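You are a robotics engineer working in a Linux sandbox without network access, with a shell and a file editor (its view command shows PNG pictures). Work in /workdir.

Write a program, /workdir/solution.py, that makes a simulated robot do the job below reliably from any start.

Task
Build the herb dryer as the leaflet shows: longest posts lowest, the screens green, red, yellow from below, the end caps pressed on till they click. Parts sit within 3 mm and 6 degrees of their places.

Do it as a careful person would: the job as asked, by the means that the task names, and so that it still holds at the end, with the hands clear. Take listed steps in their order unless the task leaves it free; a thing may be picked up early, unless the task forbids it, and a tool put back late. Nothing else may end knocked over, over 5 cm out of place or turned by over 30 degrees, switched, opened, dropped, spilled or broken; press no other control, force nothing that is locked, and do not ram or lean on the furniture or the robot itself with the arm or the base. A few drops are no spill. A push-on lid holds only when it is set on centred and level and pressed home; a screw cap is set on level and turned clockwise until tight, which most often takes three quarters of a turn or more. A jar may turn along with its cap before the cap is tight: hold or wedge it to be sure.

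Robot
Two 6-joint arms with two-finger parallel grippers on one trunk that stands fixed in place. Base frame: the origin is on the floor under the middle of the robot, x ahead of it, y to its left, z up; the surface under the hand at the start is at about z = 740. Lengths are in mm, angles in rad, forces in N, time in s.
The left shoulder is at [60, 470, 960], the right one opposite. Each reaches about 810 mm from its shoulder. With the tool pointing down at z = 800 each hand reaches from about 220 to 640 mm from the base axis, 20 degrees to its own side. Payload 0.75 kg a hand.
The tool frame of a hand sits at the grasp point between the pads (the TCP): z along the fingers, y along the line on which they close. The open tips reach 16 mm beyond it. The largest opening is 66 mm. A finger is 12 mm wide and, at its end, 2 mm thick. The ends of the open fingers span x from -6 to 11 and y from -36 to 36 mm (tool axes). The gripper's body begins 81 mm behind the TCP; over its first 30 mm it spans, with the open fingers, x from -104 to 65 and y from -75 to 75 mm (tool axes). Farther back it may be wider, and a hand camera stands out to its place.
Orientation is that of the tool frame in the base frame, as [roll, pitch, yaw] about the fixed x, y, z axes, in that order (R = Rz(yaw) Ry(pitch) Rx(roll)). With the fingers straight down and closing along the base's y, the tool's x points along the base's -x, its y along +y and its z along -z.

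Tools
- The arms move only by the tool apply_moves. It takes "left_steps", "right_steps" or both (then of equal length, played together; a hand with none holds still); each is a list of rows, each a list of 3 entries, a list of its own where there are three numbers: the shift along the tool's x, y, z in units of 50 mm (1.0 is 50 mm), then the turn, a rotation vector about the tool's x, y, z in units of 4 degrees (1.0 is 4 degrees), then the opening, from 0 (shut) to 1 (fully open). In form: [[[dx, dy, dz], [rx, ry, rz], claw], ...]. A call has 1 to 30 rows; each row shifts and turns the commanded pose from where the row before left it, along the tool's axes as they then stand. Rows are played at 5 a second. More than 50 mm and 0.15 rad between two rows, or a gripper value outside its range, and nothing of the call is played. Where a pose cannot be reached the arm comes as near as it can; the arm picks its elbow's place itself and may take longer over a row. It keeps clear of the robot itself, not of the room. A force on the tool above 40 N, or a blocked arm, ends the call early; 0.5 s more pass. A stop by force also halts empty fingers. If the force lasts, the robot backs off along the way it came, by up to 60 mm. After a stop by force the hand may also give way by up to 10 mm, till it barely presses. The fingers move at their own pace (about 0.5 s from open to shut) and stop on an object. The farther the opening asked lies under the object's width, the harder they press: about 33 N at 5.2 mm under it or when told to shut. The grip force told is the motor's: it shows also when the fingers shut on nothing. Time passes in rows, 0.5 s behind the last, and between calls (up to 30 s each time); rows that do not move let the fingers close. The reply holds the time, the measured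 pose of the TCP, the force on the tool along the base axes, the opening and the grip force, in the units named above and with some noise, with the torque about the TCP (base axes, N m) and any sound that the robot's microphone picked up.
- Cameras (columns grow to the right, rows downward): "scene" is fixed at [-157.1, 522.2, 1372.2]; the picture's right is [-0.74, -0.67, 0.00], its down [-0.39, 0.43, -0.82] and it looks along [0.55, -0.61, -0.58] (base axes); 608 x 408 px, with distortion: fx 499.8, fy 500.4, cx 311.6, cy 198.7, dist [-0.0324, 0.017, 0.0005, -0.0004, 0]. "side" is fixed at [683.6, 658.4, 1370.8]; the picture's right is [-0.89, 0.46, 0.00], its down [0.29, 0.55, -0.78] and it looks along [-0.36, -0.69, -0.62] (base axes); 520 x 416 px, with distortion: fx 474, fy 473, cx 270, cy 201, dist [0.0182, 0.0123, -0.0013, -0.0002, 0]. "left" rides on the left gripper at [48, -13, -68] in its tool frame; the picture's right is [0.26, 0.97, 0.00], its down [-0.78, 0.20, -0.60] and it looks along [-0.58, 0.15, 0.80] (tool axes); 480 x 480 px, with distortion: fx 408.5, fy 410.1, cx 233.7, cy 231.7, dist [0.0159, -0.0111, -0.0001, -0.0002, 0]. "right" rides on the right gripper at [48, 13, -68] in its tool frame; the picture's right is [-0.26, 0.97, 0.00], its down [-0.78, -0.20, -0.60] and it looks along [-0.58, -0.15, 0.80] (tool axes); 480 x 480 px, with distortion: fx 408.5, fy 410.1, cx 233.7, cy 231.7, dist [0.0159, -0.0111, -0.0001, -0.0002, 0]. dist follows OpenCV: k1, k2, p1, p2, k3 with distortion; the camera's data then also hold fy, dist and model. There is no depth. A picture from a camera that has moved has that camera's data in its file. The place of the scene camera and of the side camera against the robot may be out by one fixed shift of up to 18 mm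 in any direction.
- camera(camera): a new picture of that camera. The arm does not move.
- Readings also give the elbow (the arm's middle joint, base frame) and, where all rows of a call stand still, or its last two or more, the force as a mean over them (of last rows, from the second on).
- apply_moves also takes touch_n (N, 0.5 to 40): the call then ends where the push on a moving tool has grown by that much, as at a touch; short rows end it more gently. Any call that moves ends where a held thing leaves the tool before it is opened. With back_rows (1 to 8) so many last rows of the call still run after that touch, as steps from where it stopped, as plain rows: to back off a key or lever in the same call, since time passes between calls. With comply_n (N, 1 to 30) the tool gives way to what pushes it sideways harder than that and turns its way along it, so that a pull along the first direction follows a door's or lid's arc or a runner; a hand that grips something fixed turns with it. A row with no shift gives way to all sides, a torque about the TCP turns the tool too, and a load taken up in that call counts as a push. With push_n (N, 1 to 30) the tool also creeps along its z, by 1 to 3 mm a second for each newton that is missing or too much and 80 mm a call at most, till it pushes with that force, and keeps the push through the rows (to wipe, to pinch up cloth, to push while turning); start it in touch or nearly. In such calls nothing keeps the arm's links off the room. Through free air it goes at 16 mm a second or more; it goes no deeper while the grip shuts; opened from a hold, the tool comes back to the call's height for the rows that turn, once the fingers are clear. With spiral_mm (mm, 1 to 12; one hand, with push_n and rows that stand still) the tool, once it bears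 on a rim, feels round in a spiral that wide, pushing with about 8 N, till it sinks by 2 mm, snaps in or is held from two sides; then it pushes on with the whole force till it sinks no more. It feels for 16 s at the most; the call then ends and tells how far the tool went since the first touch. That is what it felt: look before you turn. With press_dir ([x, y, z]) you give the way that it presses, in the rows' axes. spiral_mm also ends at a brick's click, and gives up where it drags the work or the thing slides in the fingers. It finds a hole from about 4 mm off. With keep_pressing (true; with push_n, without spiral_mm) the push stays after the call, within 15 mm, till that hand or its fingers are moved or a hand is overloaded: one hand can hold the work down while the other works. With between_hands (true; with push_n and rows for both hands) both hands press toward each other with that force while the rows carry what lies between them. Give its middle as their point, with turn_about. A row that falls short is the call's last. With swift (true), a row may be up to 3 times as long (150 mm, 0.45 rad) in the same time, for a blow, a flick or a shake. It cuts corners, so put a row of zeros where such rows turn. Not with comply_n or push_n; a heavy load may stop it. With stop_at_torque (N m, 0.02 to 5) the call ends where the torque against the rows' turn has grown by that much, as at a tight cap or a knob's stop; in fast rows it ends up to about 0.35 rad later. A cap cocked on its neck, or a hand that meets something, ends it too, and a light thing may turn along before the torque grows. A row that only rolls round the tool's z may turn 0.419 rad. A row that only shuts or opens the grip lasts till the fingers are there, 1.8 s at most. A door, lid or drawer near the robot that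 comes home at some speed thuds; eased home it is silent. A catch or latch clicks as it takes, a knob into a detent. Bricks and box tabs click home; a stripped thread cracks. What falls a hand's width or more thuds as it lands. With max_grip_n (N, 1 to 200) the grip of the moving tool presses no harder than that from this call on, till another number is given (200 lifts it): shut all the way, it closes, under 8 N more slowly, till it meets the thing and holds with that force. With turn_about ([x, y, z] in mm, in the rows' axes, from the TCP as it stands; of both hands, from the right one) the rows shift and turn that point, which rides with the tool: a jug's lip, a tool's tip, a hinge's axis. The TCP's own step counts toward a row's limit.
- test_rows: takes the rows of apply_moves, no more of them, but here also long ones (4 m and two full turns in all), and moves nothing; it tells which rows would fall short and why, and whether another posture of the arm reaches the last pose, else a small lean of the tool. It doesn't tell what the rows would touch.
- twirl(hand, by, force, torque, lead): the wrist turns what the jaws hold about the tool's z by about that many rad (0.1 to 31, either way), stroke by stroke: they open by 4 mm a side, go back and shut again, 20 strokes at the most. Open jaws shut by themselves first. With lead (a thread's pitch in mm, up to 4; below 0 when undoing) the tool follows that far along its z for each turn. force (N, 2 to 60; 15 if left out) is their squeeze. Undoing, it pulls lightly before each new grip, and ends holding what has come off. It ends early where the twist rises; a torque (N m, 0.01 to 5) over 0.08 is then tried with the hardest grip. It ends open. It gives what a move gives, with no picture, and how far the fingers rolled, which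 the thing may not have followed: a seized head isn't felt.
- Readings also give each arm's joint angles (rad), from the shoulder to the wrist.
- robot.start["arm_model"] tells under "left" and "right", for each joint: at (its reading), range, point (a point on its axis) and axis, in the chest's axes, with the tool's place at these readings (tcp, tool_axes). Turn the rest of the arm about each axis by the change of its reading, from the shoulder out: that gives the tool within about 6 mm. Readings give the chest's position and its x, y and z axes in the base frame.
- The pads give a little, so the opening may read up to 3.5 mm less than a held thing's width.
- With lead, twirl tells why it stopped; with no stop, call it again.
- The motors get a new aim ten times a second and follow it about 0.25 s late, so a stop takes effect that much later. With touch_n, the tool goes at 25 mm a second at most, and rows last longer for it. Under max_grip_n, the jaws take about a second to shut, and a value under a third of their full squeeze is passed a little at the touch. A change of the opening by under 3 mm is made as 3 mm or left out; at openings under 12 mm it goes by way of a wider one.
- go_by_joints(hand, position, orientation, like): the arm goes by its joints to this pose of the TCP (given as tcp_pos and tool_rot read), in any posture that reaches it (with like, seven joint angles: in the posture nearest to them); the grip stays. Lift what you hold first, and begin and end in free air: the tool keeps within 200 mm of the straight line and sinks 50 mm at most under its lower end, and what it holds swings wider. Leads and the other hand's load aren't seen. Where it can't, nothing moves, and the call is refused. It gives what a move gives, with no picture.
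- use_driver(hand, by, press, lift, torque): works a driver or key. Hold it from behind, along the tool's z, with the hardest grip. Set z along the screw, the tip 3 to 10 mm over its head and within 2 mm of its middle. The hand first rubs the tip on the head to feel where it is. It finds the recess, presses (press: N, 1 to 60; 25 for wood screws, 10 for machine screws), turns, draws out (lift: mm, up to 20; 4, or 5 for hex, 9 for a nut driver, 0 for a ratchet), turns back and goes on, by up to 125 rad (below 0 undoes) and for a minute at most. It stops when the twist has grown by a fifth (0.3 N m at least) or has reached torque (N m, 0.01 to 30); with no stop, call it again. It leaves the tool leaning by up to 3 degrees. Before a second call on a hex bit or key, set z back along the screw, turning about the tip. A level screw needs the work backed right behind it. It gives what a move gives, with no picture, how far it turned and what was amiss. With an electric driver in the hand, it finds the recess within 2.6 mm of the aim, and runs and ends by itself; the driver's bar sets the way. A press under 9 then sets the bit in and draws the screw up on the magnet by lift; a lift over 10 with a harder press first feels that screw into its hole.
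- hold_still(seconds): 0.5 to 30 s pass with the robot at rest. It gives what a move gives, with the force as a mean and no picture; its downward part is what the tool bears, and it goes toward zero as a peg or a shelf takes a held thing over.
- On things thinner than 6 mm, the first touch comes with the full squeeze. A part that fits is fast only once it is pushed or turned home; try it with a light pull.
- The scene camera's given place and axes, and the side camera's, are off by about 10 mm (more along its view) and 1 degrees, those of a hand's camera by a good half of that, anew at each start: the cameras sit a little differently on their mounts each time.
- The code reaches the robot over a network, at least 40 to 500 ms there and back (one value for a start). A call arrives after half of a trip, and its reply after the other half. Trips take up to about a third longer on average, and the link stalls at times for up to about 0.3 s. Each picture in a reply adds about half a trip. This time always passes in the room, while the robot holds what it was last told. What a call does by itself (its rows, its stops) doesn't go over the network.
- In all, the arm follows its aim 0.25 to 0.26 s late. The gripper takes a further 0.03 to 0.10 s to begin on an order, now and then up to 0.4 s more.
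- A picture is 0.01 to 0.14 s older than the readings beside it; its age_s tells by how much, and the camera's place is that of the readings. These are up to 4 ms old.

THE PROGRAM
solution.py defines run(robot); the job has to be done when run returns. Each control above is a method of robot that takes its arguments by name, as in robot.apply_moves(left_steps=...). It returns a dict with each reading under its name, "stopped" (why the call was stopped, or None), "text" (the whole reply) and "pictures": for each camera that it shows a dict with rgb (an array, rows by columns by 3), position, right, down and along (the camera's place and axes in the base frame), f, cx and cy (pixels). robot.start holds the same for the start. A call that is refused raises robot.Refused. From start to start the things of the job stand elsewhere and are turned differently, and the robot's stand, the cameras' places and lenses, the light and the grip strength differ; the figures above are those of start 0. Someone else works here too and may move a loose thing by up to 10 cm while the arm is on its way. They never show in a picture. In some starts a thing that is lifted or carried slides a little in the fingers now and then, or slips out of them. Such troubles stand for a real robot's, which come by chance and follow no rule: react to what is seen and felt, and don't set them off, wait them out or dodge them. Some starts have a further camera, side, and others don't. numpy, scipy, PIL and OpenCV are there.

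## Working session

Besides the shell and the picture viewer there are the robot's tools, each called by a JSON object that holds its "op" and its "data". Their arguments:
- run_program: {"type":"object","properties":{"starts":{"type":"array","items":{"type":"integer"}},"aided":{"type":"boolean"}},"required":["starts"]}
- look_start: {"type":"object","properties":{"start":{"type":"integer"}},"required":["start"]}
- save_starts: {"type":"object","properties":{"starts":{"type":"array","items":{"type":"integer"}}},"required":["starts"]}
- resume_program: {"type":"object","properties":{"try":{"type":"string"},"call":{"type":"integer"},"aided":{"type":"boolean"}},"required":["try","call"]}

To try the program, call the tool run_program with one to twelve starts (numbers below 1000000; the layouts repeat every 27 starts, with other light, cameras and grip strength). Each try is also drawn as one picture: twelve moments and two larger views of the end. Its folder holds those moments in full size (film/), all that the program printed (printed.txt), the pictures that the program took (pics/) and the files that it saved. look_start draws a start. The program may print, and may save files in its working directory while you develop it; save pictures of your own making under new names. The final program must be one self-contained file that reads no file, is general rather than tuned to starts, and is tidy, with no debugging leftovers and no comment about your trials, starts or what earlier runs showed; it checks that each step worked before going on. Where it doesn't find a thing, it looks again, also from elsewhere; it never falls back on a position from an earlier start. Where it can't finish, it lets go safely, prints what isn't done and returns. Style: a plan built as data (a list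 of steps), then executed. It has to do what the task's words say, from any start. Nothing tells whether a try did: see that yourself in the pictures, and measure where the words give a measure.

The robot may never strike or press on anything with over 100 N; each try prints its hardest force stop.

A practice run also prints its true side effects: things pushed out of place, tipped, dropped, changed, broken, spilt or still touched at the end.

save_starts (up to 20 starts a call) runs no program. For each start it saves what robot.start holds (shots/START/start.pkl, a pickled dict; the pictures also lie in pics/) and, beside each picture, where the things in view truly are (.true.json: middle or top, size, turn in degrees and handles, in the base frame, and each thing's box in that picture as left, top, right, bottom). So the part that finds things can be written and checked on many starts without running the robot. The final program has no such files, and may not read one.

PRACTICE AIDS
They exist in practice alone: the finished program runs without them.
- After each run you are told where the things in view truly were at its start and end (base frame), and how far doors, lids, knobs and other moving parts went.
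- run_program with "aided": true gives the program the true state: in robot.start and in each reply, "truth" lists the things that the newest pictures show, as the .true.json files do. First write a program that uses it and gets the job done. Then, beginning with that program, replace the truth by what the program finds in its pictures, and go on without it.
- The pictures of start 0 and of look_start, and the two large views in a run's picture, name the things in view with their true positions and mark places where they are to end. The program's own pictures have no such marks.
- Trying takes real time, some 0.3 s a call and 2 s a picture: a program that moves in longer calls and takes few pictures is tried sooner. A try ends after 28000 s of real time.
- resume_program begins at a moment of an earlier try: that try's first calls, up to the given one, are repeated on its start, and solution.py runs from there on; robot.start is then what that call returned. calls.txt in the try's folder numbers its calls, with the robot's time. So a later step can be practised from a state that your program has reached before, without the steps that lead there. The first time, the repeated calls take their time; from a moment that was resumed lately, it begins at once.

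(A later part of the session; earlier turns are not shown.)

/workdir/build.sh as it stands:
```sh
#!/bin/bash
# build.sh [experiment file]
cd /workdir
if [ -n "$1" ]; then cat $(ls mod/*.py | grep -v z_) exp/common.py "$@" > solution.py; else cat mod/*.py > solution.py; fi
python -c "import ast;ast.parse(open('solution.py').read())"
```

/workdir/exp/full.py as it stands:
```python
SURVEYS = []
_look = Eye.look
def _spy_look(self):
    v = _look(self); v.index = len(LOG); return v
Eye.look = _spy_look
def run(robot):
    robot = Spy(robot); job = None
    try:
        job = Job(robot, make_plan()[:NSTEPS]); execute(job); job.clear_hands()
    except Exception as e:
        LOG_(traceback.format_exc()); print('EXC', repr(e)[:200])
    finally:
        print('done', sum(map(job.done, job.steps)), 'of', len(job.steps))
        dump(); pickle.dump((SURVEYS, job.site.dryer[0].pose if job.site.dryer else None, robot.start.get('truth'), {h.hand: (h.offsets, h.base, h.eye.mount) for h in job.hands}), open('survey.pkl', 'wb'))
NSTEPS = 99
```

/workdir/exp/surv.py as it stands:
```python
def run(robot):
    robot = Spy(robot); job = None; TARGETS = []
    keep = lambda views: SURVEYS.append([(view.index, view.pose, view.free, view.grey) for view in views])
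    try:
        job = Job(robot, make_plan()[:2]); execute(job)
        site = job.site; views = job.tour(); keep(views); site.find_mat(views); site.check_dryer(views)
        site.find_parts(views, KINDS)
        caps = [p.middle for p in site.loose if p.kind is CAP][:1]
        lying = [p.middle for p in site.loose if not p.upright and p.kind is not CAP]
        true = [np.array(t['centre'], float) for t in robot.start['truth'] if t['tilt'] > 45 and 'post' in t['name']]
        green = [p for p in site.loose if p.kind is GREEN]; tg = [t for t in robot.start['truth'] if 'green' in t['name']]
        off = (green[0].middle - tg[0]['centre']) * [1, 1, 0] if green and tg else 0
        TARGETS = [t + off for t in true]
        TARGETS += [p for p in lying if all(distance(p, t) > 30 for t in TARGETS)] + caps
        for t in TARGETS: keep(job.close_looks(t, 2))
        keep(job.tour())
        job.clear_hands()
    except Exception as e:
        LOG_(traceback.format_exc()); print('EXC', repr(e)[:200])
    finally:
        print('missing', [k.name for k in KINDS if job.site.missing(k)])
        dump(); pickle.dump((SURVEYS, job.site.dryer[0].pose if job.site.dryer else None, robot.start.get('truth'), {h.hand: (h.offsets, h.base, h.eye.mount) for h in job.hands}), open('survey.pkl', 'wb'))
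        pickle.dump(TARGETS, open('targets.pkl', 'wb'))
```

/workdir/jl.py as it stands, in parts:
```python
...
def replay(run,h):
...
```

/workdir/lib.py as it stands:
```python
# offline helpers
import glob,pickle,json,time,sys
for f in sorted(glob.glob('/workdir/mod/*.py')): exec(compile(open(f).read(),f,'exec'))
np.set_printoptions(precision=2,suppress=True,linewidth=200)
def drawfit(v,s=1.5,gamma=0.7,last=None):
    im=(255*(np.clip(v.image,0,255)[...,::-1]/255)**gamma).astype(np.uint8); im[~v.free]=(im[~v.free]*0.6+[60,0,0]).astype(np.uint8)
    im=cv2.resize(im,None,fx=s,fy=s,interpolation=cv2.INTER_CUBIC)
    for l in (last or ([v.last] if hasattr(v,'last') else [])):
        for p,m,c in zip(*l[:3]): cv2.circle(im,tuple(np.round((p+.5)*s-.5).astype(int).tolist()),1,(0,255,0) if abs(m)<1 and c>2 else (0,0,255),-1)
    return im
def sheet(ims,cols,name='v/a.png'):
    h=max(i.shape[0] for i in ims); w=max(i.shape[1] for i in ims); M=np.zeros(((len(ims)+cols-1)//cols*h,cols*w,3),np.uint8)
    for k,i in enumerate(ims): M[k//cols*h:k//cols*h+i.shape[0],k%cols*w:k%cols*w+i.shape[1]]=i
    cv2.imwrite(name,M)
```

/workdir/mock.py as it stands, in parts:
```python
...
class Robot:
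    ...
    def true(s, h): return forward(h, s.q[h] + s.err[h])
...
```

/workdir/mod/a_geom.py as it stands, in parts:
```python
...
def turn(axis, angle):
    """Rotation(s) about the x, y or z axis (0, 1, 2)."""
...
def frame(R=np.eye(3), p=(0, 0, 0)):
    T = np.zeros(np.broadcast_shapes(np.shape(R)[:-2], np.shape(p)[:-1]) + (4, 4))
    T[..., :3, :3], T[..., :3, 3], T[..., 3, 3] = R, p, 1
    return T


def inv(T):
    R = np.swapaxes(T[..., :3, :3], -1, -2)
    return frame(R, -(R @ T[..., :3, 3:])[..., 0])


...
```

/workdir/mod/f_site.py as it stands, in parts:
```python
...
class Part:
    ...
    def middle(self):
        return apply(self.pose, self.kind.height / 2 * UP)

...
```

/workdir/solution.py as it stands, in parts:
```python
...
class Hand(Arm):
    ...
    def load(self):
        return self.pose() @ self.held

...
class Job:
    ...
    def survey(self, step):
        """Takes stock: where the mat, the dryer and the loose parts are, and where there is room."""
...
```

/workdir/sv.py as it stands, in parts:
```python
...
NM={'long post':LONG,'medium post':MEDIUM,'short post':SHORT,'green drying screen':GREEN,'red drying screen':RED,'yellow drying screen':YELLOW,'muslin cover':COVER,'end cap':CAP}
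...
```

{"op": "run_program", "data": {"starts": [30,32,36,38,40,41,42,43,46,47,48,49], "aided": true}}

```text
start 30: the program crashed; ended at 151 s after 98 calls; force stops 0; side effects: none; picture: runs/014_start30/film.png
truly, at the start (base frame, mm): long post middle [540.0, 38.0, 794.0], turned -90.0 degrees; long post middle [460.0, -270.0, 794.0], turned -90.0 degrees; long post middle [380.0, 90.0, 794.0], turned -90.0 degrees; long post middle [460.0, -218.0, 794.0], turned -90.0 degrees; green drying screen middle [360.0, 215.0, 769.0], turned -90.0 degrees; medium post middle [309.0, -252.0, 787.0], turned -154.0 degrees; medium post middle [554.0, 107.0, 787.0], turned 80.0 degrees; medium post middle [495.0, -247.0, 787.0], turned -16.0 degrees; medium post middle [648.0, 104.0, 750.0], turned 96.0 degrees; red drying screen middle [510.0, -395.0, 769.0], turned -90.0 degrees; short post middle [371.0, -207.0, 784.0], turned -53.0 degrees; short post middle [275.0, 124.0, 784.0], turned 30.0 degrees; short post middle [399.0, -267.0, 784.0], turned -18.0 degrees; short post middle [337.0, 60.0, 784.0], turned -18.0 degrees; yellow drying screen middle [510.0, 215.0, 769.0], turned -90.0 degrees; muslin cover middle [360.0, -395.0, 773.0], turned -90.0 degrees
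truly, at the end (base frame, mm): long post middle [540.0, 38.0, 794.0], turned -90.0 degrees; long post middle [460.0, -270.0, 794.0], turned -90.0 degrees; long post middle [380.0, 90.0, 794.0], turned -90.0 degrees; long post middle [460.0, -218.0, 794.0], turned -90.0 degrees; green drying screen middle [360.0, 215.0, 769.0], turned -90.0 degrees; medium post middle [309.0, -252.0, 787.0], turned -154.0 degrees; medium post middle [554.0, 107.0, 787.0], turned 80.0 degrees; medium post middle [495.0, -247.0, 787.0], turned -16.0 degrees; medium post middle [648.0, 104.0, 750.0], turned 96.0 degrees; red drying screen middle [510.0, -395.0, 769.0], turned -90.0 degrees; short post middle [371.0, -207.0, 784.0], turned -53.0 degrees; short post middle [275.0, 124.0, 784.0], turned 30.0 degrees; short post middle [399.0, -267.0, 784.0], turned -18.0 degrees; short post middle [337.0, 60.0, 784.0], turned -18.0 degrees; yellow drying screen middle [510.0, 215.0, 769.0], turned -90.0 degrees; muslin cover middle [360.0, -395.0, 773.0], turned -90.0 degrees
EXC NameError("name 'SURVEYS' is not defined")
missing ['green screen', 'red screen', 'yellow screen', 'muslin cover', 'long post', 'medium post', 'short post', 'end cap']
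Traceback (most recent call last):
  File "solution.py", line 1992, in run
    dump(); pickle.dump((SURVEYS, job.site.dryer[0].pose if job.site.dryer else None, robot.start.get('truth'), {h.hand: (h.offsets, h.base, h.eye.mount) for h in job.hands}), open('survey.pkl', 'wb'))
                         ^^^^^^^
NameError: name 'SURVEYS' is not defined. Did you mean: 'SURVEY'?

start 32: the program crashed; ended at 129 s after 98 calls; force stops 0; side effects: none; picture: runs/014_start32/film.png
truly, at the start (base frame, mm): long post middle [540.0, 138.0, 794.0], turned -90.0 degrees; long post middle [460.0, -170.0, 794.0], turned -90.0 degrees; long post middle [380.0, 190.0, 794.0], turned -90.0 degrees; long post middle [460.0, -118.0, 794.0], turned -90.0 degrees; green drying screen middle [360.0, 315.0, 769.0], turned -90.0 degrees; medium post middle [617.0, -109.0, 775.0], turned 8.0 degrees; medium post middle [270.0, 172.0, 787.0], turned 27.0 degrees; medium post middle [587.0, -179.0, 787.0], turned -54.0 degrees; medium post middle [640.0, 228.0, 751.0], turned -92.0 degrees; red drying screen middle [510.0, -295.0, 769.0], turned -90.0 degrees; short post middle [384.0, -145.0, 784.0], turned -72.0 degrees; short post middle [459.0, 154.0, 784.0], turned -139.0 degrees; short post middle [379.0, -187.0, 784.0], turned -111.0 degrees; short post middle [283.0, 101.0, 784.0], turned 139.0 degrees; yellow drying screen middle [510.0, 315.0, 769.0], turned -90.0 degrees; muslin cover middle [360.0, -295.0, 773.0], turned -90.0 degrees
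truly, at the end (base frame, mm): long post middle [540.0, 138.0, 794.0], turned -90.0 degrees; long post middle [460.0, -170.0, 794.0], turned -90.0 degrees; long post middle [380.0, 190.0, 794.0], turned -90.0 degrees; long post middle [460.0, -118.0, 794.0], turned -90.0 degrees; green drying screen middle [360.0, 315.0, 769.0], turned -90.0 degrees; medium post middle [617.0, -109.0, 775.0], turned 8.0 degrees; medium post middle [270.0, 172.0, 787.0], turned 27.0 degrees; medium post middle [587.0, -179.0, 787.0], turned -54.0 degrees; medium post middle [640.0, 228.0, 751.0], turned -92.0 degrees; red drying screen middle [510.0, -295.0, 769.0], turned -90.0 degrees; short post middle [384.0, -145.0, 784.0], turned -72.0 degrees; short post middle [459.0, 154.0, 784.0], turned -139.0 degrees; short post middle [379.0, -187.0, 784.0], turned -111.0 degrees; short post middle [283.0, 101.0, 784.0], turned 139.0 degrees; yellow drying screen middle [510.0, 315.0, 769.0], turned -90.0 degrees; muslin cover middle [360.0, -295.0, 773.0], turned -90.0 degrees
EXC NameError("name 'SURVEYS' is not defined")
missing ['green screen', 'red screen', 'yellow screen', 'muslin cover', 'long post', 'medium post', 'short post', 'end cap']
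Traceback (most recent call last):
  File "solution.py", line 1992, in run
    dump(); pickle.dump((SURVEYS, job.site.dryer[0].pose if job.site.dryer else None, robot.start.get('truth'), {h.hand: (h.offsets, h.base, h.eye.mount) for h in job.hands}), open('survey.pkl', 'wb'))
                         ^^^^^^^
NameError: name 'SURVEYS' is not defined. Did you mean: 'SURVEY'?

start 36: the program crashed; ended at 124 s after 100 calls; force stops 0; side effects: none; picture: runs/014_start36/film.png
truly, at the start (base frame, mm): long post middle [540.0, -12.0, 794.0], turned -90.0 degrees; long post middle [460.0, -320.0, 794.0], turned -90.0 degrees; long post middle [380.0, 40.0, 794.0], turned -90.0 degrees; long post middle [460.0, -268.0, 794.0], turned -90.0 degrees; green drying screen middle [360.0, 165.0, 769.0], turned -90.0 degrees; medium post middle [645.0, -299.0, 750.0], turned -99.0 degrees; medium post middle [437.0, 14.0, 787.0], turned -156.0 degrees; medium post middle [601.0, -401.0, 787.0], turned -153.0 degrees; medium post middle [287.0, -55.0, 787.0], turned 140.0 degrees; red drying screen middle [510.0, -445.0, 769.0], turned -90.0 degrees; short post middle [506.0, -261.0, 784.0], turned -29.0 degrees; short post middle [277.0, 184.0, 784.0], turned 65.0 degrees; short post middle [302.0, -290.0, 784.0], turned 177.0 degrees; short post middle [296.0, 2.0, 784.0], turned 117.0 degrees; yellow drying screen middle [510.0, 165.0, 769.0], turned -90.0 degrees; muslin cover middle [360.0, -445.0, 773.0], turned -90.0 degrees
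truly, at the end (base frame, mm): long post middle [540.0, -12.0, 794.0], turned -90.0 degrees; long post middle [460.0, -320.0, 794.0], turned -90.0 degrees; long post middle [380.0, 40.0, 794.0], turned -90.0 degrees; long post middle [460.0, -268.0, 794.0], turned -90.0 degrees; green drying screen middle [360.0, 165.0, 769.0], turned -90.0 degrees; medium post middle [645.0, -299.0, 750.0], turned -99.0 degrees; medium post middle [437.0, 14.0, 787.0], turned -156.0 degrees; medium post middle [601.0, -401.0, 787.0], turned -153.0 degrees; medium post middle [287.0, -55.0, 787.0], turned 140.0 degrees; red drying screen middle [510.0, -445.0, 769.0], turned -90.0 degrees; short post middle [506.0, -261.0, 784.0], turned -29.0 degrees; short post middle [277.0, 184.0, 784.0], turned 65.0 degrees; short post middle [302.0, -290.0, 784.0], turned 177.0 degrees; short post middle [296.0, 2.0, 784.0], turned 117.0 degrees; yellow drying screen middle [510.0, 165.0, 769.0], turned -90.0 degrees; muslin cover middle [360.0, -445.0, 773.0], turned -90.0 degrees
EXC NameError("name 'SURVEYS' is not defined")
missing ['green screen', 'red screen', 'yellow screen', 'muslin cover', 'long post', 'medium post', 'short post', 'end cap']
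Traceback (most recent call last):
  File "solution.py", line 1992, in run
    dump(); pickle.dump((SURVEYS, job.site.dryer[0].pose if job.site.dryer else None, robot.start.get('truth'), {h.hand: (h.offsets, h.base, h.eye.mount) for h in job.hands}), open('survey.pkl', 'wb'))
                         ^^^^^^^
NameError: name 'SURVEYS' is not defined. Did you mean: 'SURVEY'?

start 38: the program crashed; ended at 166 s after 97 calls; force stops 0; side effects: none; picture: runs/014_start38/film.png
truly, at the start (base frame, mm): long post middle [540.0, 38.0, 794.0], turned -90.0 degrees; long post middle [460.0, -270.0, 794.0], turned -90.0 degrees; long post middle [380.0, 90.0, 794.0], turned -90.0 degrees; long post middle [460.0, -218.0, 794.0], turned -90.0 degrees; green drying screen middle [360.0, 215.0, 769.0], turned -90.0 degrees; medium post middle [596.0, -285.0, 787.0], turned 50.0 degrees; medium post middle [571.0, 100.0, 787.0], turned -105.0 degrees; medium post middle [508.0, -251.0, 787.0], turned -166.0 degrees; medium post middle [641.0, 194.0, 750.0], turned -91.0 degrees; red drying screen middle [510.0, -395.0, 769.0], turned -90.0 degrees; short post middle [289.0, -171.0, 784.0], turned -43.0 degrees; short post middle [294.0, 61.0, 784.0], turned -98.0 degrees; short post middle [305.0, -275.0, 784.0], turned 47.0 degrees; short post middle [648.0, 108.0, 750.0], turned 89.0 degrees; yellow drying screen middle [510.0, 215.0, 769.0], turned -90.0 degrees; muslin cover middle [360.0, -395.0, 773.0], turned -90.0 degrees
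truly, at the end (base frame, mm): long post middle [540.0, 38.0, 794.0], turned -90.0 degrees; long post middle [460.0, -270.0, 794.0], turned -90.0 degrees; long post middle [380.0, 90.0, 794.0], turned -90.0 degrees; long post middle [460.0, -218.0, 794.0], turned -90.0 degrees; green drying screen middle [360.0, 215.0, 769.0], turned -90.0 degrees; medium post middle [596.0, -285.0, 787.0], turned 50.0 degrees; medium post middle [571.0, 100.0, 787.0], turned -105.0 degrees; medium post middle [508.0, -251.0, 787.0], turned -166.0 degrees; medium post middle [641.0, 194.0, 750.0], turned -91.0 degrees; red drying screen middle [510.0, -395.0, 769.0], turned -90.0 degrees; short post middle [289.0, -171.0, 784.0], turned -43.0 degrees; short post middle [294.0, 61.0, 784.0], turned -98.0 degrees; short post middle [305.0, -275.0, 784.0], turned 47.0 degrees; short post middle [648.0, 108.0, 750.0], turned 89.0 degrees; yellow drying screen middle [510.0, 215.0, 769.0], turned -90.0 degrees; muslin cover middle [360.0, -395.0, 773.0], turned -90.0 degrees
EXC NameError("name 'SURVEYS' is not defined")
missing ['green screen', 'red screen', 'yellow screen', 'muslin cover', 'long post', 'medium post', 'short post', 'end cap']
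Traceback (most recent call last):
  File "solution.py", line 1992, in run
    dump(); pickle.dump((SURVEYS, job.site.dryer[0].pose if job.site.dryer else None, robot.start.get('truth'), {h.hand: (h.offsets, h.base, h.eye.mount) for h in job.hands}), open('survey.pkl', 'wb'))
                         ^^^^^^^
NameError: name 'SURVEYS' is not defined. Did you mean: 'SURVEY'?

start 40: the program crashed; ended at 125 s after 97 calls; force stops 0; side effects: none; picture: runs/014_start40/film.png
truly, at the start (base frame, mm): long post middle [540.0, 38.0, 794.0], turned -90.0 degrees; long post middle [460.0, -270.0, 794.0], turned -90.0 degrees; long post middle [380.0, 90.0, 794.0], turned -90.0 degrees; long post middle [460.0, -218.0, 794.0], turned -90.0 degrees; green drying screen middle [360.0, 215.0, 769.0], turned -90.0 degrees; medium post middle [349.0, -289.0, 787.0], turned 17.0 degrees; medium post middle [284.0, 49.0, 787.0], turned 53.0 degrees; medium post middle [311.0, -240.0, 787.0], turned -122.0 degrees; medium post middle [615.0, 78.0, 775.0], turned -151.0 degrees; red drying screen middle [510.0, -395.0, 769.0], turned -90.0 degrees; short post middle [287.0, -159.0, 784.0], turned 113.0 degrees; short post middle [649.0, 124.0, 750.0], turned 93.0 degrees; short post middle [602.0, -377.0, 784.0], turned 178.0 degrees; short post middle [580.0, 39.0, 784.0], turned 179.0 degrees; yellow drying screen middle [510.0, 215.0, 769.0], turned -90.0 degrees; muslin cover middle [360.0, -395.0, 773.0], turned -90.0 degrees
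truly, at the end (base frame, mm): long post middle [540.0, 38.0, 794.0], turned -90.0 degrees; long post middle [460.0, -270.0, 794.0], turned -90.0 degrees; long post middle [380.0, 90.0, 794.0], turned -90.0 degrees; long post middle [460.0, -218.0, 794.0], turned -90.0 degrees; green drying screen middle [360.0, 215.0, 769.0], turned -90.0 degrees; medium post middle [349.0, -289.0, 787.0], turned 17.0 degrees; medium post middle [284.0, 49.0, 787.0], turned 53.0 degrees; medium post middle [311.0, -240.0, 787.0], turned -122.0 degrees; medium post middle [615.0, 78.0, 775.0], turned -151.0 degrees; red drying screen middle [510.0, -395.0, 769.0], turned -90.0 degrees; short post middle [287.0, -159.0, 784.0], turned 113.0 degrees; short post middle [649.0, 124.0, 750.0], turned 93.0 degrees; short post middle [602.0, -377.0, 784.0], turned 178.0 degrees; short post middle [580.0, 39.0, 784.0], turned 179.0 degrees; yellow drying screen middle [510.0, 215.0, 769.0], turned -90.0 degrees; muslin cover middle [360.0, -395.0, 773.0], turned -90.0 degrees
EXC NameError("name 'SURVEYS' is not defined")
missing ['green screen', 'red screen', 'yellow screen', 'muslin cover', 'long post', 'medium post', 'short post', 'end cap']
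Traceback (most recent call last):
  File "solution.py", line 1992, in run
    dump(); pickle.dump((SURVEYS, job.site.dryer[0].pose if job.site.dryer else None, robot.start.get('truth'), {h.hand: (h.offsets, h.base, h.eye.mount) for h in job.hands}), open('survey.pkl', 'wb'))
                         ^^^^^^^
NameError: name 'SURVEYS' is not defined. Did you mean: 'SURVEY'?

start 41: the program crashed; ended at 131 s after 99 calls; force stops 0; side effects: none; picture: runs/014_start41/film.png
truly, at the start (base frame, mm): long post middle [540.0, 138.0, 794.0], turned -90.0 degrees; long post middle [460.0, -170.0, 794.0], turned -90.0 degrees; long post middle [380.0, 190.0, 794.0], turned -90.0 degrees; long post middle [460.0, -118.0, 794.0], turned -90.0 degrees; green drying screen middle [360.0, 315.0, 769.0], turned -90.0 degrees; medium post middle [496.0, -151.0, 787.0], turned 66.0 degrees; medium post middle [652.0, 348.0, 750.0], turned 84.0 degrees; medium post middle [325.0, -117.0, 787.0], turned -165.0 degrees; medium post middle [289.0, 169.0, 787.0], turned 100.0 degrees; red drying screen middle [510.0, -295.0, 769.0], turned -90.0 degrees; short post middle [646.0, -232.0, 750.0], turned -91.0 degrees; short post middle [501.0, 157.0, 784.0], turned -140.0 degrees; short post middle [595.0, -273.0, 784.0], turned 50.0 degrees; short post middle [276.0, 256.0, 784.0], turned 163.0 degrees; yellow drying screen middle [510.0, 315.0, 769.0], turned -90.0 degrees; muslin cover middle [360.0, -295.0, 773.0], turned -90.0 degrees
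truly, at the end (base frame, mm): long post middle [540.0, 138.0, 794.0], turned -90.0 degrees; long post middle [460.0, -170.0, 794.0], turned -90.0 degrees; long post middle [380.0, 190.0, 794.0], turned -90.0 degrees; long post middle [460.0, -118.0, 794.0], turned -90.0 degrees; green drying screen middle [360.0, 315.0, 769.0], turned -90.0 degrees; medium post middle [496.0, -151.0, 787.0], turned 66.0 degrees; medium post middle [652.0, 348.0, 750.0], turned 84.0 degrees; medium post middle [325.0, -117.0, 787.0], turned -165.0 degrees; medium post middle [289.0, 169.0, 787.0], turned 100.0 degrees; red drying screen middle [510.0, -295.0, 769.0], turned -90.0 degrees; short post middle [646.0, -232.0, 750.0], turned -91.0 degrees; short post middle [501.0, 157.0, 784.0], turned -140.0 degrees; short post middle [595.0, -273.0, 784.0], turned 50.0 degrees; short post middle [276.0, 256.0, 784.0], turned 163.0 degrees; yellow drying screen middle [510.0, 315.0, 769.0], turned -90.0 degrees; muslin cover middle [360.0, -295.0, 773.0], turned -90.0 degrees
EXC NameError("name 'SURVEYS' is not defined")
missing ['green screen', 'red screen', 'yellow screen', 'muslin cover', 'long post', 'medium post', 'short post', 'end cap']
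Traceback (most recent call last):
  File "solution.py", line 1992, in run
    dump(); pickle.dump((SURVEYS, job.site.dryer[0].pose if job.site.dryer else None, robot.start.get('truth'), {h.hand: (h.offsets, h.base, h.eye.mount) for h in job.hands}), open('survey.pkl', 'wb'))
                         ^^^^^^^
NameError: name 'SURVEYS' is not defined. Did you mean: 'SURVEY'?

start 42: the program crashed; ended at 136 s after 96 calls; force stops 0; side effects: none; picture: runs/014_start42/film.png
truly, at the start (base frame, mm): long post middle [540.0, 88.0, 794.0], turned -90.0 degrees; long post middle [460.0, -220.0, 794.0], turned -90.0 degrees; long post middle [380.0, 140.0, 794.0], turned -90.0 degrees; long post middle [460.0, -168.0, 794.0], turned -90.0 degrees; green drying screen middle [360.0, 265.0, 769.0], turned -90.0 degrees; medium post middle [495.0, -220.0, 787.0], turned -13.0 degrees; medium post middle [267.0, 45.0, 787.0], turned -41.0 degrees; medium post middle [328.0, -162.0, 787.0], turned -77.0 degrees; medium post middle [645.0, 204.0, 750.0], turned -97.0 degrees; red drying screen middle [510.0, -345.0, 769.0], turned -90.0 degrees; short post middle [397.0, -155.0, 784.0], turned 177.0 degrees; short post middle [493.0, 107.0, 784.0], turned 5.0 degrees; short post middle [628.0, -287.0, 772.0], turned -82.0 degrees; short post middle [272.0, 244.0, 784.0], turned -82.0 degrees; yellow drying screen middle [510.0, 265.0, 769.0], turned -90.0 degrees; muslin cover middle [360.0, -345.0, 773.0], turned -90.0 degrees
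truly, at the end (base frame, mm): long post middle [540.0, 88.0, 794.0], turned -90.0 degrees; long post middle [460.0, -220.0, 794.0], turned -90.0 degrees; long post middle [380.0, 140.0, 794.0], turned -90.0 degrees; long post middle [460.0, -168.0, 794.0], turned -90.0 degrees; green drying screen middle [360.0, 265.0, 769.0], turned -90.0 degrees; medium post middle [495.0, -220.0, 787.0], turned -13.0 degrees; medium post middle [267.0, 45.0, 787.0], turned -41.0 degrees; medium post middle [328.0, -162.0, 787.0], turned -77.0 degrees; medium post middle [645.0, 204.0, 750.0], turned -97.0 degrees; red drying screen middle [510.0, -345.0, 769.0], turned -90.0 degrees; short post middle [397.0, -155.0, 784.0], turned 177.0 degrees; short post middle [493.0, 107.0, 784.0], turned 5.0 degrees; short post middle [628.0, -287.0, 772.0], turned -82.0 degrees; short post middle [272.0, 244.0, 784.0], turned -82.0 degrees; yellow drying screen middle [510.0, 265.0, 769.0], turned -90.0 degrees; muslin cover middle [360.0, -345.0, 773.0], turned -90.0 degrees
EXC NameError("name 'SURVEYS' is not defined")
missing ['green screen', 'red screen', 'yellow screen', 'muslin cover', 'long post', 'medium post', 'short post', 'end cap']
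Traceback (most recent call last):
  File "solution.py", line 1992, in run
    dump(); pickle.dump((SURVEYS, job.site.dryer[0].pose if job.site.dryer else None, robot.start.get('truth'), {h.hand: (h.offsets, h.base, h.eye.mount) for h in job.hands}), open('survey.pkl', 'wb'))
                         ^^^^^^^
NameError: name 'SURVEYS' is not defined. Did you mean: 'SURVEY'?

start 43: the program crashed; ended at 131 s after 97 calls; force stops 0; side effects: none; picture: runs/014_start43/film.png
truly, at the start (base frame, mm): long post middle [540.0, -12.0, 794.0], turned -90.0 degrees; long post middle [460.0, -320.0, 794.0], turned -90.0 degrees; long post middle [380.0, 40.0, 794.0], turned -90.0 degrees; long post middle [460.0, -268.0, 794.0], turned -90.0 degrees; green drying screen middle [360.0, 165.0, 769.0], turned -90.0 degrees; medium post middle [333.0, -270.0, 787.0], turned 89.0 degrees; medium post middle [341.0, 32.0, 787.0], turned 58.0 degrees; medium post middle [513.0, -327.0, 787.0], turned -170.0 degrees; medium post middle [504.0, 50.0, 787.0], turned 44.0 degrees; red drying screen middle [510.0, -445.0, 769.0], turned -90.0 degrees; short post middle [656.0, -348.0, 750.0], turned -93.0 degrees; short post middle [593.0, 62.0, 784.0], turned 21.0 degrees; short post middle [499.0, -284.0, 784.0], turned -178.0 degrees; short post middle [602.0, 144.0, 784.0], turned -16.0 degrees; yellow drying screen middle [510.0, 165.0, 769.0], turned -90.0 degrees; muslin cover middle [360.0, -445.0, 773.0], turned -90.0 degrees
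truly, at the end (base frame, mm): long post middle [540.0, -12.0, 794.0], turned -90.0 degrees; long post middle [460.0, -320.0, 794.0], turned -90.0 degrees; long post middle [380.0, 40.0, 794.0], turned -90.0 degrees; long post middle [460.0, -268.0, 794.0], turned -90.0 degrees; green drying screen middle [360.0, 165.0, 769.0], turned -90.0 degrees; medium post middle [333.0, -270.0, 787.0], turned 89.0 degrees; medium post middle [341.0, 32.0, 787.0], turned 58.0 degrees; medium post middle [513.0, -327.0, 787.0], turned -170.0 degrees; medium post middle [504.0, 50.0, 787.0], turned 44.0 degrees; red drying screen middle [510.0, -445.0, 769.0], turned -90.0 degrees; short post middle [656.0, -348.0, 750.0], turned -93.0 degrees; short post middle [593.0, 62.0, 784.0], turned 21.0 degrees; short post middle [499.0, -284.0, 784.0], turned -178.0 degrees; short post middle [602.0, 144.0, 784.0], turned -16.0 degrees; yellow drying screen middle [510.0, 165.0, 769.0], turned -90.0 degrees; muslin cover middle [360.0, -445.0, 773.0], turned -90.0 degrees
EXC NameError("name 'SURVEYS' is not defined")
missing ['green screen', 'red screen', 'yellow screen', 'muslin cover', 'long post', 'medium post', 'short post', 'end cap']
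Traceback (most recent call last):
  File "solution.py", line 1992, in run
    dump(); pickle.dump((SURVEYS, job.site.dryer[0].pose if job.site.dryer else None, robot.start.get('truth'), {h.hand: (h.offsets, h.base, h.eye.mount) for h in job.hands}), open('survey.pkl', 'wb'))
                         ^^^^^^^
NameError: name 'SURVEYS' is not defined. Did you mean: 'SURVEY'?

start 46: the program crashed; ended at 141 s after 100 calls; force stops 0; side effects: none; picture: runs/014_start46/film.png
truly, at the start (base frame, mm): long post middle [540.0, 38.0, 794.0], turned -90.0 degrees; long post middle [460.0, -270.0, 794.0], turned -90.0 degrees; long post middle [380.0, 90.0, 794.0], turned -90.0 degrees; long post middle [460.0, -218.0, 794.0], turned -90.0 degrees; green drying screen middle [360.0, 215.0, 769.0], turned -90.0 degrees; medium post middle [636.0, -235.0, 775.0], turned -21.0 degrees; medium post middle [594.0, 158.0, 787.0], turned -144.0 degrees; medium post middle [367.0, -243.0, 787.0], turned 90.0 degrees; medium post middle [326.0, 24.0, 787.0], turned 80.0 degrees; red drying screen middle [510.0, -395.0, 769.0], turned -90.0 degrees; short post middle [644.0, -342.0, 750.0], turned -86.0 degrees; short post middle [600.0, 81.0, 784.0], turned -54.0 degrees; short post middle [295.0, -211.0, 784.0], turned -37.0 degrees; short post middle [274.0, 41.0, 784.0], turned -91.0 degrees; yellow drying screen middle [510.0, 215.0, 769.0], turned -90.0 degrees; muslin cover middle [360.0, -395.0, 773.0], turned -90.0 degrees
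truly, at the end (base frame, mm): long post middle [540.0, 38.0, 794.0], turned -90.0 degrees; long post middle [460.0, -270.0, 794.0], turned -90.0 degrees; long post middle [380.0, 90.0, 794.0], turned -90.0 degrees; long post middle [460.0, -218.0, 794.0], turned -90.0 degrees; green drying screen middle [360.0, 215.0, 769.0], turned -90.0 degrees; medium post middle [636.0, -235.0, 775.0], turned -21.0 degrees; medium post middle [594.0, 158.0, 787.0], turned -144.0 degrees; medium post middle [367.0, -243.0, 787.0], turned 90.0 degrees; medium post middle [326.0, 24.0, 787.0], turned 80.0 degrees; red drying screen middle [510.0, -395.0, 769.0], turned -90.0 degrees; short post middle [644.0, -342.0, 750.0], turned -86.0 degrees; short post middle [600.0, 81.0, 784.0], turned -54.0 degrees; short post middle [295.0, -211.0, 784.0], turned -37.0 degrees; short post middle [274.0, 41.0, 784.0], turned -91.0 degrees; yellow drying screen middle [510.0, 215.0, 769.0], turned -90.0 degrees; muslin cover middle [360.0, -395.0, 773.0], turned -90.0 degrees
EXC NameError("name 'SURVEYS' is not defined")
missing ['green screen', 'red screen', 'yellow screen', 'muslin cover', 'long post', 'medium post', 'short post', 'end cap']
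Traceback (most recent call last):
  File "solution.py", line 1992, in run
    dump(); pickle.dump((SURVEYS, job.site.dryer[0].pose if job.site.dryer else None, robot.start.get('truth'), {h.hand: (h.offsets, h.base, h.eye.mount) for h in job.hands}), open('survey.pkl', 'wb'))
                         ^^^^^^^
NameError: name 'SURVEYS' is not defined. Did you mean: 'SURVEY'?

start 47: the program crashed; ended at 124 s after 97 calls; force stops 0; side effects: none; picture: runs/014_start47/film.png
truly, at the start (base frame, mm): long post middle [540.0, -12.0, 794.0], turned -90.0 degrees; long post middle [460.0, -320.0, 794.0], turned -90.0 degrees; long post middle [380.0, 40.0, 794.0], turned -90.0 degrees; long post middle [460.0, -268.0, 794.0], turned -90.0 degrees; green drying screen middle [360.0, 165.0, 769.0], turned -90.0 degrees; medium post middle [582.0, -315.0, 787.0], turned 173.0 degrees; medium post middle [370.0, -52.0, 787.0], turned 90.0 degrees; medium post middle [534.0, -256.0, 787.0], turned -82.0 degrees; medium post middle [493.0, -16.0, 787.0], turned -112.0 degrees; red drying screen middle [510.0, -445.0, 769.0], turned -90.0 degrees; short post middle [638.0, -269.0, 755.0], turned -93.0 degrees; short post middle [643.0, 46.0, 750.0], turned 92.0 degrees; short post middle [318.0, -273.0, 784.0], turned -139.0 degrees; short post middle [438.0, -22.0, 784.0], turned 74.0 degrees; yellow drying screen middle [510.0, 165.0, 769.0], turned -90.0 degrees; muslin cover middle [360.0, -445.0, 773.0], turned -90.0 degrees
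truly, at the end (base frame, mm): long post middle [540.0, -12.0, 794.0], turned -90.0 degrees; long post middle [460.0, -320.0, 794.0], turned -90.0 degrees; long post middle [380.0, 40.0, 794.0], turned -90.0 degrees; long post middle [460.0, -268.0, 794.0], turned -90.0 degrees; green drying screen middle [360.0, 165.0, 769.0], turned -90.0 degrees; medium post middle [582.0, -315.0, 787.0], turned 173.0 degrees; medium post middle [370.0, -52.0, 787.0], turned 90.0 degrees; medium post middle [534.0, -256.0, 787.0], turned -82.0 degrees; medium post middle [493.0, -16.0, 787.0], turned -112.0 degrees; red drying screen middle [510.0, -445.0, 769.0], turned -90.0 degrees; short post middle [638.0, -269.0, 755.0], turned -93.0 degrees; short post middle [643.0, 46.0, 750.0], turned 92.0 degrees; short post middle [318.0, -273.0, 784.0], turned -139.0 degrees; short post middle [438.0, -22.0, 784.0], turned 74.0 degrees; yellow drying screen middle [510.0, 165.0, 769.0], turned -90.0 degrees; muslin cover middle [360.0, -445.0, 773.0], turned -90.0 degrees
EXC NameError("name 'SURVEYS' is not defined")
missing ['green screen', 'red screen', 'yellow screen', 'muslin cover', 'long post', 'medium post', 'short post', 'end cap']
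Traceback (most recent call last):
  File "solution.py", line 1992, in run
    dump(); pickle.dump((SURVEYS, job.site.dryer[0].pose if job.site.dryer else None, robot.start.get('truth'), {h.hand: (h.offsets, h.base, h.eye.mount) for h in job.hands}), open('survey.pkl', 'wb'))
                         ^^^^^^^
NameError: name 'SURVEYS' is not defined. Did you mean: 'SURVEY'?

start 48: the program crashed; ended at 147 s after 97 calls; force stops 0; side effects: none; picture: runs/014_start48/film.png
truly, at the start (base frame, mm): long post middle [540.0, 38.0, 794.0], turned -90.0 degrees; long post middle [460.0, -270.0, 794.0], turned -90.0 degrees; long post middle [380.0, 90.0, 794.0], turned -90.0 degrees; long post middle [460.0, -218.0, 794.0], turned -90.0 degrees; green drying screen middle [360.0, 215.0, 769.0], turned -90.0 degrees; medium post middle [339.0, -281.0, 787.0], turned -163.0 degrees; medium post middle [581.0, 79.0, 787.0], turned -4.0 degrees; medium post middle [596.0, -349.0, 787.0], turned 55.0 degrees; medium post middle [649.0, 213.0, 750.0], turned 91.0 degrees; red drying screen middle [510.0, -395.0, 769.0], turned -90.0 degrees; short post middle [594.0, -245.0, 784.0], turned -2.0 degrees; short post middle [444.0, 101.0, 784.0], turned 71.0 degrees; short post middle [641.0, -316.0, 750.0], turned -94.0 degrees; short post middle [306.0, 104.0, 784.0], turned -144.0 degrees; yellow drying screen middle [510.0, 215.0, 769.0], turned -90.0 degrees; muslin cover middle [360.0, -395.0, 773.0], turned -90.0 degrees
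truly, at the end (base frame, mm): long post middle [540.0, 38.0, 794.0], turned -90.0 degrees; long post middle [460.0, -270.0, 794.0], turned -90.0 degrees; long post middle [380.0, 90.0, 794.0], turned -90.0 degrees; long post middle [460.0, -218.0, 794.0], turned -90.0 degrees; green drying screen middle [360.0, 215.0, 769.0], turned -90.0 degrees; medium post middle [339.0, -281.0, 787.0], turned -163.0 degrees; medium post middle [581.0, 79.0, 787.0], turned -4.0 degrees; medium post middle [596.0, -349.0, 787.0], turned 55.0 degrees; medium post middle [649.0, 213.0, 750.0], turned 91.0 degrees; red drying screen middle [510.0, -395.0, 769.0], turned -90.0 degrees; short post middle [594.0, -245.0, 784.0], turned -2.0 degrees; short post middle [444.0, 101.0, 784.0], turned 71.0 degrees; short post middle [641.0, -316.0, 750.0], turned -94.0 degrees; short post middle [306.0, 104.0, 784.0], turned -144.0 degrees; yellow drying screen middle [510.0, 215.0, 769.0], turned -90.0 degrees; muslin cover middle [360.0, -395.0, 773.0], turned -90.0 degrees
EXC NameError("name 'SURVEYS' is not defined")
missing ['green screen', 'red screen', 'yellow screen', 'muslin cover', 'long post', 'medium post', 'short post', 'end cap']
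Traceback (most recent call last):
  File "solution.py", line 1992, in run
    dump(); pickle.dump((SURVEYS, job.site.dryer[0].pose if job.site.dryer else None, robot.start.get('truth'), {h.hand: (h.offsets, h.base, h.eye.mount) for h in job.hands}), open('survey.pkl', 'wb'))
                         ^^^^^^^
NameError: name 'SURVEYS' is not defined. Did you mean: 'SURVEY'?

start 49: the program crashed; ended at 128 s after 97 calls; force stops 0; side effects: none; picture: runs/014_start49/film.png
truly, at the start (base frame, mm): long post middle [540.0, 38.0, 794.0], turned -90.0 degrees; long post middle [460.0, -270.0, 794.0], turned -90.0 degrees; long post middle [380.0, 90.0, 794.0], turned -90.0 degrees; long post middle [460.0, -218.0, 794.0], turned -90.0 degrees; green drying screen middle [360.0, 215.0, 769.0], turned -90.0 degrees; medium post middle [505.0, -215.0, 787.0], turned -97.0 degrees; medium post middle [599.0, 173.0, 787.0], turned -2.0 degrees; medium post middle [283.0, -238.0, 787.0], turned -99.0 degrees; medium post middle [644.0, 68.0, 750.0], turned -93.0 degrees; red drying screen middle [510.0, -395.0, 769.0], turned -90.0 degrees; short post middle [553.0, -288.0, 784.0], turned -33.0 degrees; short post middle [517.0, 105.0, 784.0], turned 175.0 degrees; short post middle [416.0, -237.0, 784.0], turned 12.0 degrees; short post middle [273.0, -11.0, 784.0], turned 70.0 degrees; yellow drying screen middle [510.0, 215.0, 769.0], turned -90.0 degrees; muslin cover middle [360.0, -395.0, 773.0], turned -90.0 degrees
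truly, at the end (base frame, mm): long post middle [540.0, 38.0, 794.0], turned -90.0 degrees; long post middle [460.0, -270.0, 794.0], turned -90.0 degrees; long post middle [380.0, 90.0, 794.0], turned -90.0 degrees; long post middle [460.0, -218.0, 794.0], turned -90.0 degrees; green drying screen middle [360.0, 215.0, 769.0], turned -90.0 degrees; medium post middle [505.0, -215.0, 787.0], turned -97.0 degrees; medium post middle [599.0, 173.0, 787.0], turned -2.0 degrees; medium post middle [283.0, -238.0, 787.0], turned -99.0 degrees; medium post middle [644.0, 68.0, 750.0], turned -93.0 degrees; red drying screen middle [510.0, -395.0, 769.0], turned -90.0 degrees; short post middle [553.0, -288.0, 784.0], turned -33.0 degrees; short post middle [517.0, 105.0, 784.0], turned 175.0 degrees; short post middle [416.0, -237.0, 784.0], turned 12.0 degrees; short post middle [273.0, -11.0, 784.0], turned 70.0 degrees; yellow drying screen middle [510.0, 215.0, 769.0], turned -90.0 degrees; muslin cover middle [360.0, -395.0, 773.0], turned -90.0 degrees
EXC NameError("name 'SURVEYS' is not defined")
missing ['green screen', 'red screen', 'yellow screen', 'muslin cover', 'long post', 'medium post', 'short post', 'end cap']
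Traceback (most recent call last):
  File "solution.py", line 1992, in run
    dump(); pickle.dump((SURVEYS, job.site.dryer[0].pose if job.site.dryer else None, robot.start.get('truth'), {h.hand: (h.offsets, h.base, h.eye.mount) for h in job.hands}), open('survey.pkl', 'wb'))
                         ^^^^^^^
NameError: name 'SURVEYS' is not defined. Did you mean: 'SURVEY'?
```

```bash
cd /workdir && python - <<'E'
s=open('exp/full.py').read()
head=s[:s.index('def run(robot)')]
open('exp/common.py','a').write(head)
open('exp/full.py','w').write(s[s.index('def run(robot)'):])
E
./build.sh exp/surv.py
cat > replay.py <<'E'
"""Replays a logged try offline: python replay.py RUN [solution.py]; writes survey.pkl into the run's folder."""
import sys, os, pickle
run_=sys.argv[1]; src=open(sys.argv[2] if len(sys.argv)>2 else '/workdir/solution.py').read()
st=int(run_.split('start')[1]); L=pickle.load(open(f'/workdir/runs/{run_}/log.pkl','rb'))
class R:
    class Refused(Exception): pass
    start=pickle.load(open(f'/workdir/shots/{st}/start.pkl','rb')); i=0
    def __getattr__(s,name):
        def call(**k):
            n,kk,r=L[s.i]; assert n==name,(s.i,n,name); s.i+=1; return r
        return call
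import json
r=R(); r.start['truth']=json.load(open(f'/workdir/shots/{st}/pics/000_scene.true.json'))['things']
os.makedirs(f'/tmp/rp/{run_}',exist_ok=True); os.chdir(f'/tmp/rp/{run_}')
g={}; exec(compile(src,'solution','exec'),g); g['run'](r)
os.system(f'cp survey.pkl /workdir/runs/{run_}/; cp log.txt /workdir/runs/{run_}/log_replay.txt; rm log.pkl')
E
ls shots | tr '\n' ' '; ls runs/014_start30; cat runs/014_start30/log.txt | cut -c1-150
```

```text
0 1 10 11 12 13 14 15 16 17 18 19 2 20 21 22 23 24 25 26 27 28 29 3 30 31 32 33 34 35 36 37 38 39 4 5 6 7 8 9 calls.txt
film
film.png
fits.pkl
log.pkl
log.txt
pics
printed.txt
solution.py
   5    6.5 plate left (480, 0) 480.66 -67.24 [0.  0.  7.2]
  30   46.5 cal left 3 [3.9 2.9 2.3 2.5 2.1 2.8 1.7 1.9] [ 5.9  0.1 -0.2  4.1 -0.7  6.2] [-49.3 -35.8  -0.7]
  30   46.5 cal left 3 [3.9 2.9 2.3 2.5 2.1 2.8 1.7 1.9] [ 5.9  0.1 -0.2  4.1 -0.7  6.2] [-49.3 -35.8  -0.7]
  58   96.6 cal right 3 [3.6 6.2 6.4 5.2 3.8 2.7 3.9 6.2] [ 7.8  0.3  0.1 -1.9 -0.9 -2.8] [ 68.9 -24.2   0.7]
  58   96.6 cal right 3 [3.6 6.2 6.4 5.2 3.8 2.7 3.9 6.2] [ 7.8  0.3  0.1 -1.9 -0.9 -2.8] [ 68.9 -24.2   0.7]
  98  149.9 Traceback (most recent call last):
  File "solution.py", line 1976, in run
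    site = job.site; views = job.tour(); keep(views); site.find_mat(views); site.check_dryer(views)
                                         ~~~~^^^^^^^
  File "solution.py", line 1973, in <lambda>
    keep = lambda views: SURVEYS.append([(view.index, view.pose, view.free, view.grey) for view in views])
                         ^^^^^^^
NameError: name 'SURVEYS' is not defined. Did you mean: 'SURVEY'?
```

{"op": "save_starts", "data": {"starts": [40,41,42,43,46,47,48,49]}}

```text
shots/40: start.pkl, pics/000_scene.true.json, pics/000_right.true.json, pics/000_left.true.json, pics/000_side.true.json
shots/41: start.pkl, pics/000_scene.true.json, pics/000_right.true.json, pics/000_left.true.json, pics/000_side.true.json
shots/42: start.pkl, pics/000_scene.true.json, pics/000_right.true.json, pics/000_left.true.json, pics/000_side.true.json
shots/43: start.pkl, pics/000_scene.true.json, pics/000_right.true.json, pics/000_left.true.json, pics/000_side.true.json
shots/46: start.pkl, pics/000_scene.true.json, pics/000_right.true.json, pics/000_left.true.json, pics/000_side.true.json
shots/47: start.pkl, pics/000_scene.true.json, pics/000_right.true.json, pics/000_left.true.json, pics/000_side.true.json
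shots/48: start.pkl, pics/000_scene.true.json, pics/000_right.true.json, pics/000_left.true.json, pics/000_side.true.json
shots/49: start.pkl, pics/000_scene.true.json, pics/000_right.true.json, pics/000_left.true.json, pics/000_side.true.json
```

```bash
cd /workdir && export OMP_NUM_THREADS=1 && time (ls runs | grep ^014 | xargs -P2 -I{} sh -c 'python replay.py {} > /tmp/rp_{}.txt 2>&1'); tail -qn2 /tmp/rp_014*.txt | cut -c1-150
```

```text
EXC IndexError('list index out of range')
missing []
EXC IndexError('list index out of range')
missing []
EXC IndexError('list index out of range')
missing []
EXC IndexError('list index out of range')
missing []
EXC IndexError('list index out of range')
missing []
EXC IndexError('list index out of range')
missing []
EXC IndexError('list index out of range')
missing []
EXC IndexError('list index out of range')
missing ['end cap']
EXC IndexError('list index out of range')
missing []
EXC IndexError('list index out of range')
missing []
EXC IndexError('list index out of range')
missing []
EXC IndexError('list index out of range')
missing []
real	9m26.163s
user	18m1.859s
sys	0m3.955s
```

```bash
cd /workdir && cat > tdet.py <<'E'
"""Caches survey candidates with truth labels: python tdet.py RUN.."""
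from sv import *
def true_parts(run, plate, V, site):
    st=int(run.split('start')[1]); T=json.load(open(f'shots/{st%27}/pics/000_scene.true.json'))['things']
    g=[t for t in T if 'green' in t['name']][0]; off=np.array(g['centre'])-[360,265,769]
    G=plate@inv(frame(p=off+[460,-40,772])); out=[]
    for t in T:
        if t['name'] not in NM: continue
        k=NM[t['name']]; c=np.array(t['centre'],float)
        if t['tilt']>45:
            R=turn(2,(np.radians(t['yaw'])+np.pi)%np.pi-np.pi/2)@turn(1,np.radians(t['tilt'])); out.append(Part(k,G@frame(R,c-R[:,2]*k.height/2)))
        else: out.append(Part(k,G@frame(p=[c[0],c[1],t['foot_top_z'][0]])))
    return out
if __name__=='__main__':
  for run in sys.argv[1:]:
    V,plate,truth=survey(run,0); P=true_parts(run,plate,V,None)
    print(run,[ (p.kind.name[0],p.middle.round()) for p in P if not p.upright])
    for l in open(f'runs/{run}/log_replay.txt' if run.startswith('014') else f'runs/{run}/log.txt'):
        w=l.split()
        if len(w)>3 and w[2] in '+-' and ('cap' in l or '1.]' not in l.split('[')[-1]) and float(w[5])>0.5 and 'over' not in l and 'screen' not in l: print('   ',l.rstrip()[12:])
        if '==' in l: break
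E
OMP_NUM_THREADS=1 python tdet.py $(ls runs | grep ^014) | grep -v "end cap 0.[789].*1\. *\]"
```

```text
014_start30 [('m', array([643., 149., 750.]))]
      + medium post 0.68 458.37 [642.4 149.3 750.2] [1.  0.2 0. ]
      - medium post 0.57 469.73 [ 720.7 -208.3  750.7] [-0.1  1.  -0. ]
      - medium post 0.56 467.64 [ 719.4 -208.4  751.8] [-0.1  1.  -0. ]
      - medium post 0.55 510.39 [ 723.4 -236.5  750.3] [ 0. -1.  0.]
014_start32 [('m', array([630., 206., 751.]))]
      + medium post 0.60 580.55 [631.2 205.5 748.6] [ 1.  -0.   0.1]
      - medium post 0.51 520.66 [635.6  73.5 749.9] [0.2 1.  0. ]
      - medium post 0.51 549.95 [626.7  -7.5 750.4] [-0.1 -1.   0. ]
014_start36 [('m', array([ 623., -309.,  750.]))]
      - end cap 0.68 88.20 [ 306.4 -234.   761.9] [-0.  0.  1.]
      - end cap 0.68 88.22 [ 306.5 -233.9  762. ] [-0. -0.  1.]
      + medium post 0.72 491.83 [ 624.3 -308.2  751. ] [ 1.  -0.2  0. ]
      + end cap 0.66 88.21 [ 306.5 -233.9  761.9] [-0.  0.  1.]
      - medium post 0.59 483.34 [640.3 -41.3 750. ] [-0.  1. -0.]
      - medium post 0.52 596.51 [ 638.4 -113.4  749.5] [0.1 1.  0. ]
      - medium post 0.51 468.68 [ 680.7 -380.   750.9] [-0.1  1.  -0. ]
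      - medium post 0.51 474.83 [643.6 -43.4 746.5] [-0.   1.   0.1]
014_start38 [('m', array([638., 190., 750.])), ('s', array([644., 104., 750.]))]
      + short post 0.82 220.31 [642.5 106.1 750.3] [ 1. -0.  0.]
      + medium post 0.59 489.99 [ 676.1 -282.6  750.1] [0.2 1.  0. ]
014_start40 [('s', array([648., 121., 750.]))]
      + short post 0.81 351.50 [648.2 121.5 750.6] [1.  0.1 0. ]
014_start41 [('m', array([644., 369., 750.])), ('s', array([ 663., -211.,  750.]))]
      - end cap 0.69 119.60 [362.  134.3 762. ] [-0.  0.  1.]
      + short post 0.77 359.86 [ 662.2 -211.   749.6] [1. 0. 0.]
      + medium post 0.69 261.11 [643.5 369.1 750.4] [ 1.  -0.1  0. ]
014_start42 [('m', array([652., 180., 750.]))]
      + medium post 0.69 336.46 [652.5 179.6 749.9] [ 1.  -0.2  0. ]
      - medium post 0.64 383.03 [ 694.3 -180.3  750.5] [-0.1 -1.  -0. ]
      - medium post 0.60 394.18 [ 699.  -136.6  750.5] [0.1 1.  0. ]
      - medium post 0.58 376.20 [ 688.7 -183.5  754.2] [-0.1 -1.  -0.1]
      - medium post 0.58 382.48 [ 698.4 -161.9  749.9] [-0.2 -1.   0. ]
      - medium post 0.56 373.15 [ 694.8 -161.4  752.5] [-0.2 -1.   0.1]
      - medium post 0.56 375.26 [ 698.1 -161.7  750.4] [-0.2 -1.   0.1]
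      - medium post 0.53 387.85 [ 704.7 -136.7  746.8] [-0.1  1.   0.1]
      - medium post 0.53 377.71 [ 702.5 -135.8  750. ] [-0.  1.  0.]
014_start43 [('s', array([ 684., -327.,  750.]))]
      - end cap 0.68 84.49 [390.2 -22.3 761.2] [ 0. -0.  1.]
      - end cap 0.65 88.11 [ 352.3 -319.5  761.1] [0. 0. 1.]
      - end cap 0.65 88.09 [ 352.3 -319.4  761.2] [0. 0. 1.]
      + short post 0.77 355.24 [ 686.8 -326.4  751.5] [1. 0. 0.]
      + end cap 0.65 88.11 [ 352.3 -319.5  761.1] [0. 0. 1.]
      - short post 0.59 402.02 [ 734.6 -300.8  750.3] [-0. -1.  0.]
      - short post 0.53 430.34 [ 733.7 -277.3  749.9] [-0.1  1.   0. ]
      - short post 0.53 177.10 [ 425.6 -528.   755.1] [1.  0.1 0.2]
      - short post 0.52 398.08 [ 733.5 -303.1  751.5] [-0.1 -1.   0.1]
      - end cap 0.51 68.36 [388.  -22.4 762.2] [-1.  -0.2  0. ]
014_start46 [('s', array([ 685., -305.,  750.]))]
      - end cap 0.69 138.16 [339.8  -9.1 761.1] [0. 0. 1.]
      + short post 0.81 410.12 [ 686.3 -305.   751.3] [1.  0.2 0. ]
      + end cap 0.59 160.29 [338.1  -9.8 760.5] [ 0. -0. -1.]
014_start47 [('s', array([ 646., -262.,  755.])), ('s', array([648.,  53., 750.]))]
      - end cap 0.66 136.96 [ 337.2 -216.5  761.2] [0. 0. 1.]
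      - end cap 0.66 136.94 [ 337.2 -216.5  761.1] [ 0. -0.  1.]
      + short post 0.72 503.28 [646.9  53.4 748.9] [ 1.  0. -0.]
      + short post 0.70 328.95 [ 646.7 -263.1  753.5] [ 1.  -0.1  0.2]
      - short post 0.61 107.62 [ 344.5 -524.3  756.2] [1.  0.  0.1]
014_start48 [('m', array([643., 234., 750.])), ('s', array([ 670., -295.,  750.]))]
      + short post 0.76 470.92 [ 670.  -294.8  750.3] [1. 0. 0.]
      + medium post 0.64 285.23 [644.3 232.2 750.3] [1.  0.1 0. ]
      - short post 0.51 527.89 [ 713.2 -255.2  746.6] [-0.3  0.9  0.1]
014_start49 [('m', array([638.,  64., 750.]))]
      + medium post 0.63 193.43 [ 379.9 -487.7  761.6] [-1. -0. -0.]
      - medium post 0.56 425.39 [639.5  64.2 750.3] [ 1. -0.  0.]
      - medium post 0.54 381.66 [ 717.7 -297.2  750. ] [-0.2  1.  -0. ]
      - medium post 0.54 379.44 [ 718.2 -315.9  750.2] [-0. -1. -0.]
      - medium post 0.51 374.81 [ 718.1 -316.8  750. ] [-0. -1. -0.]
```

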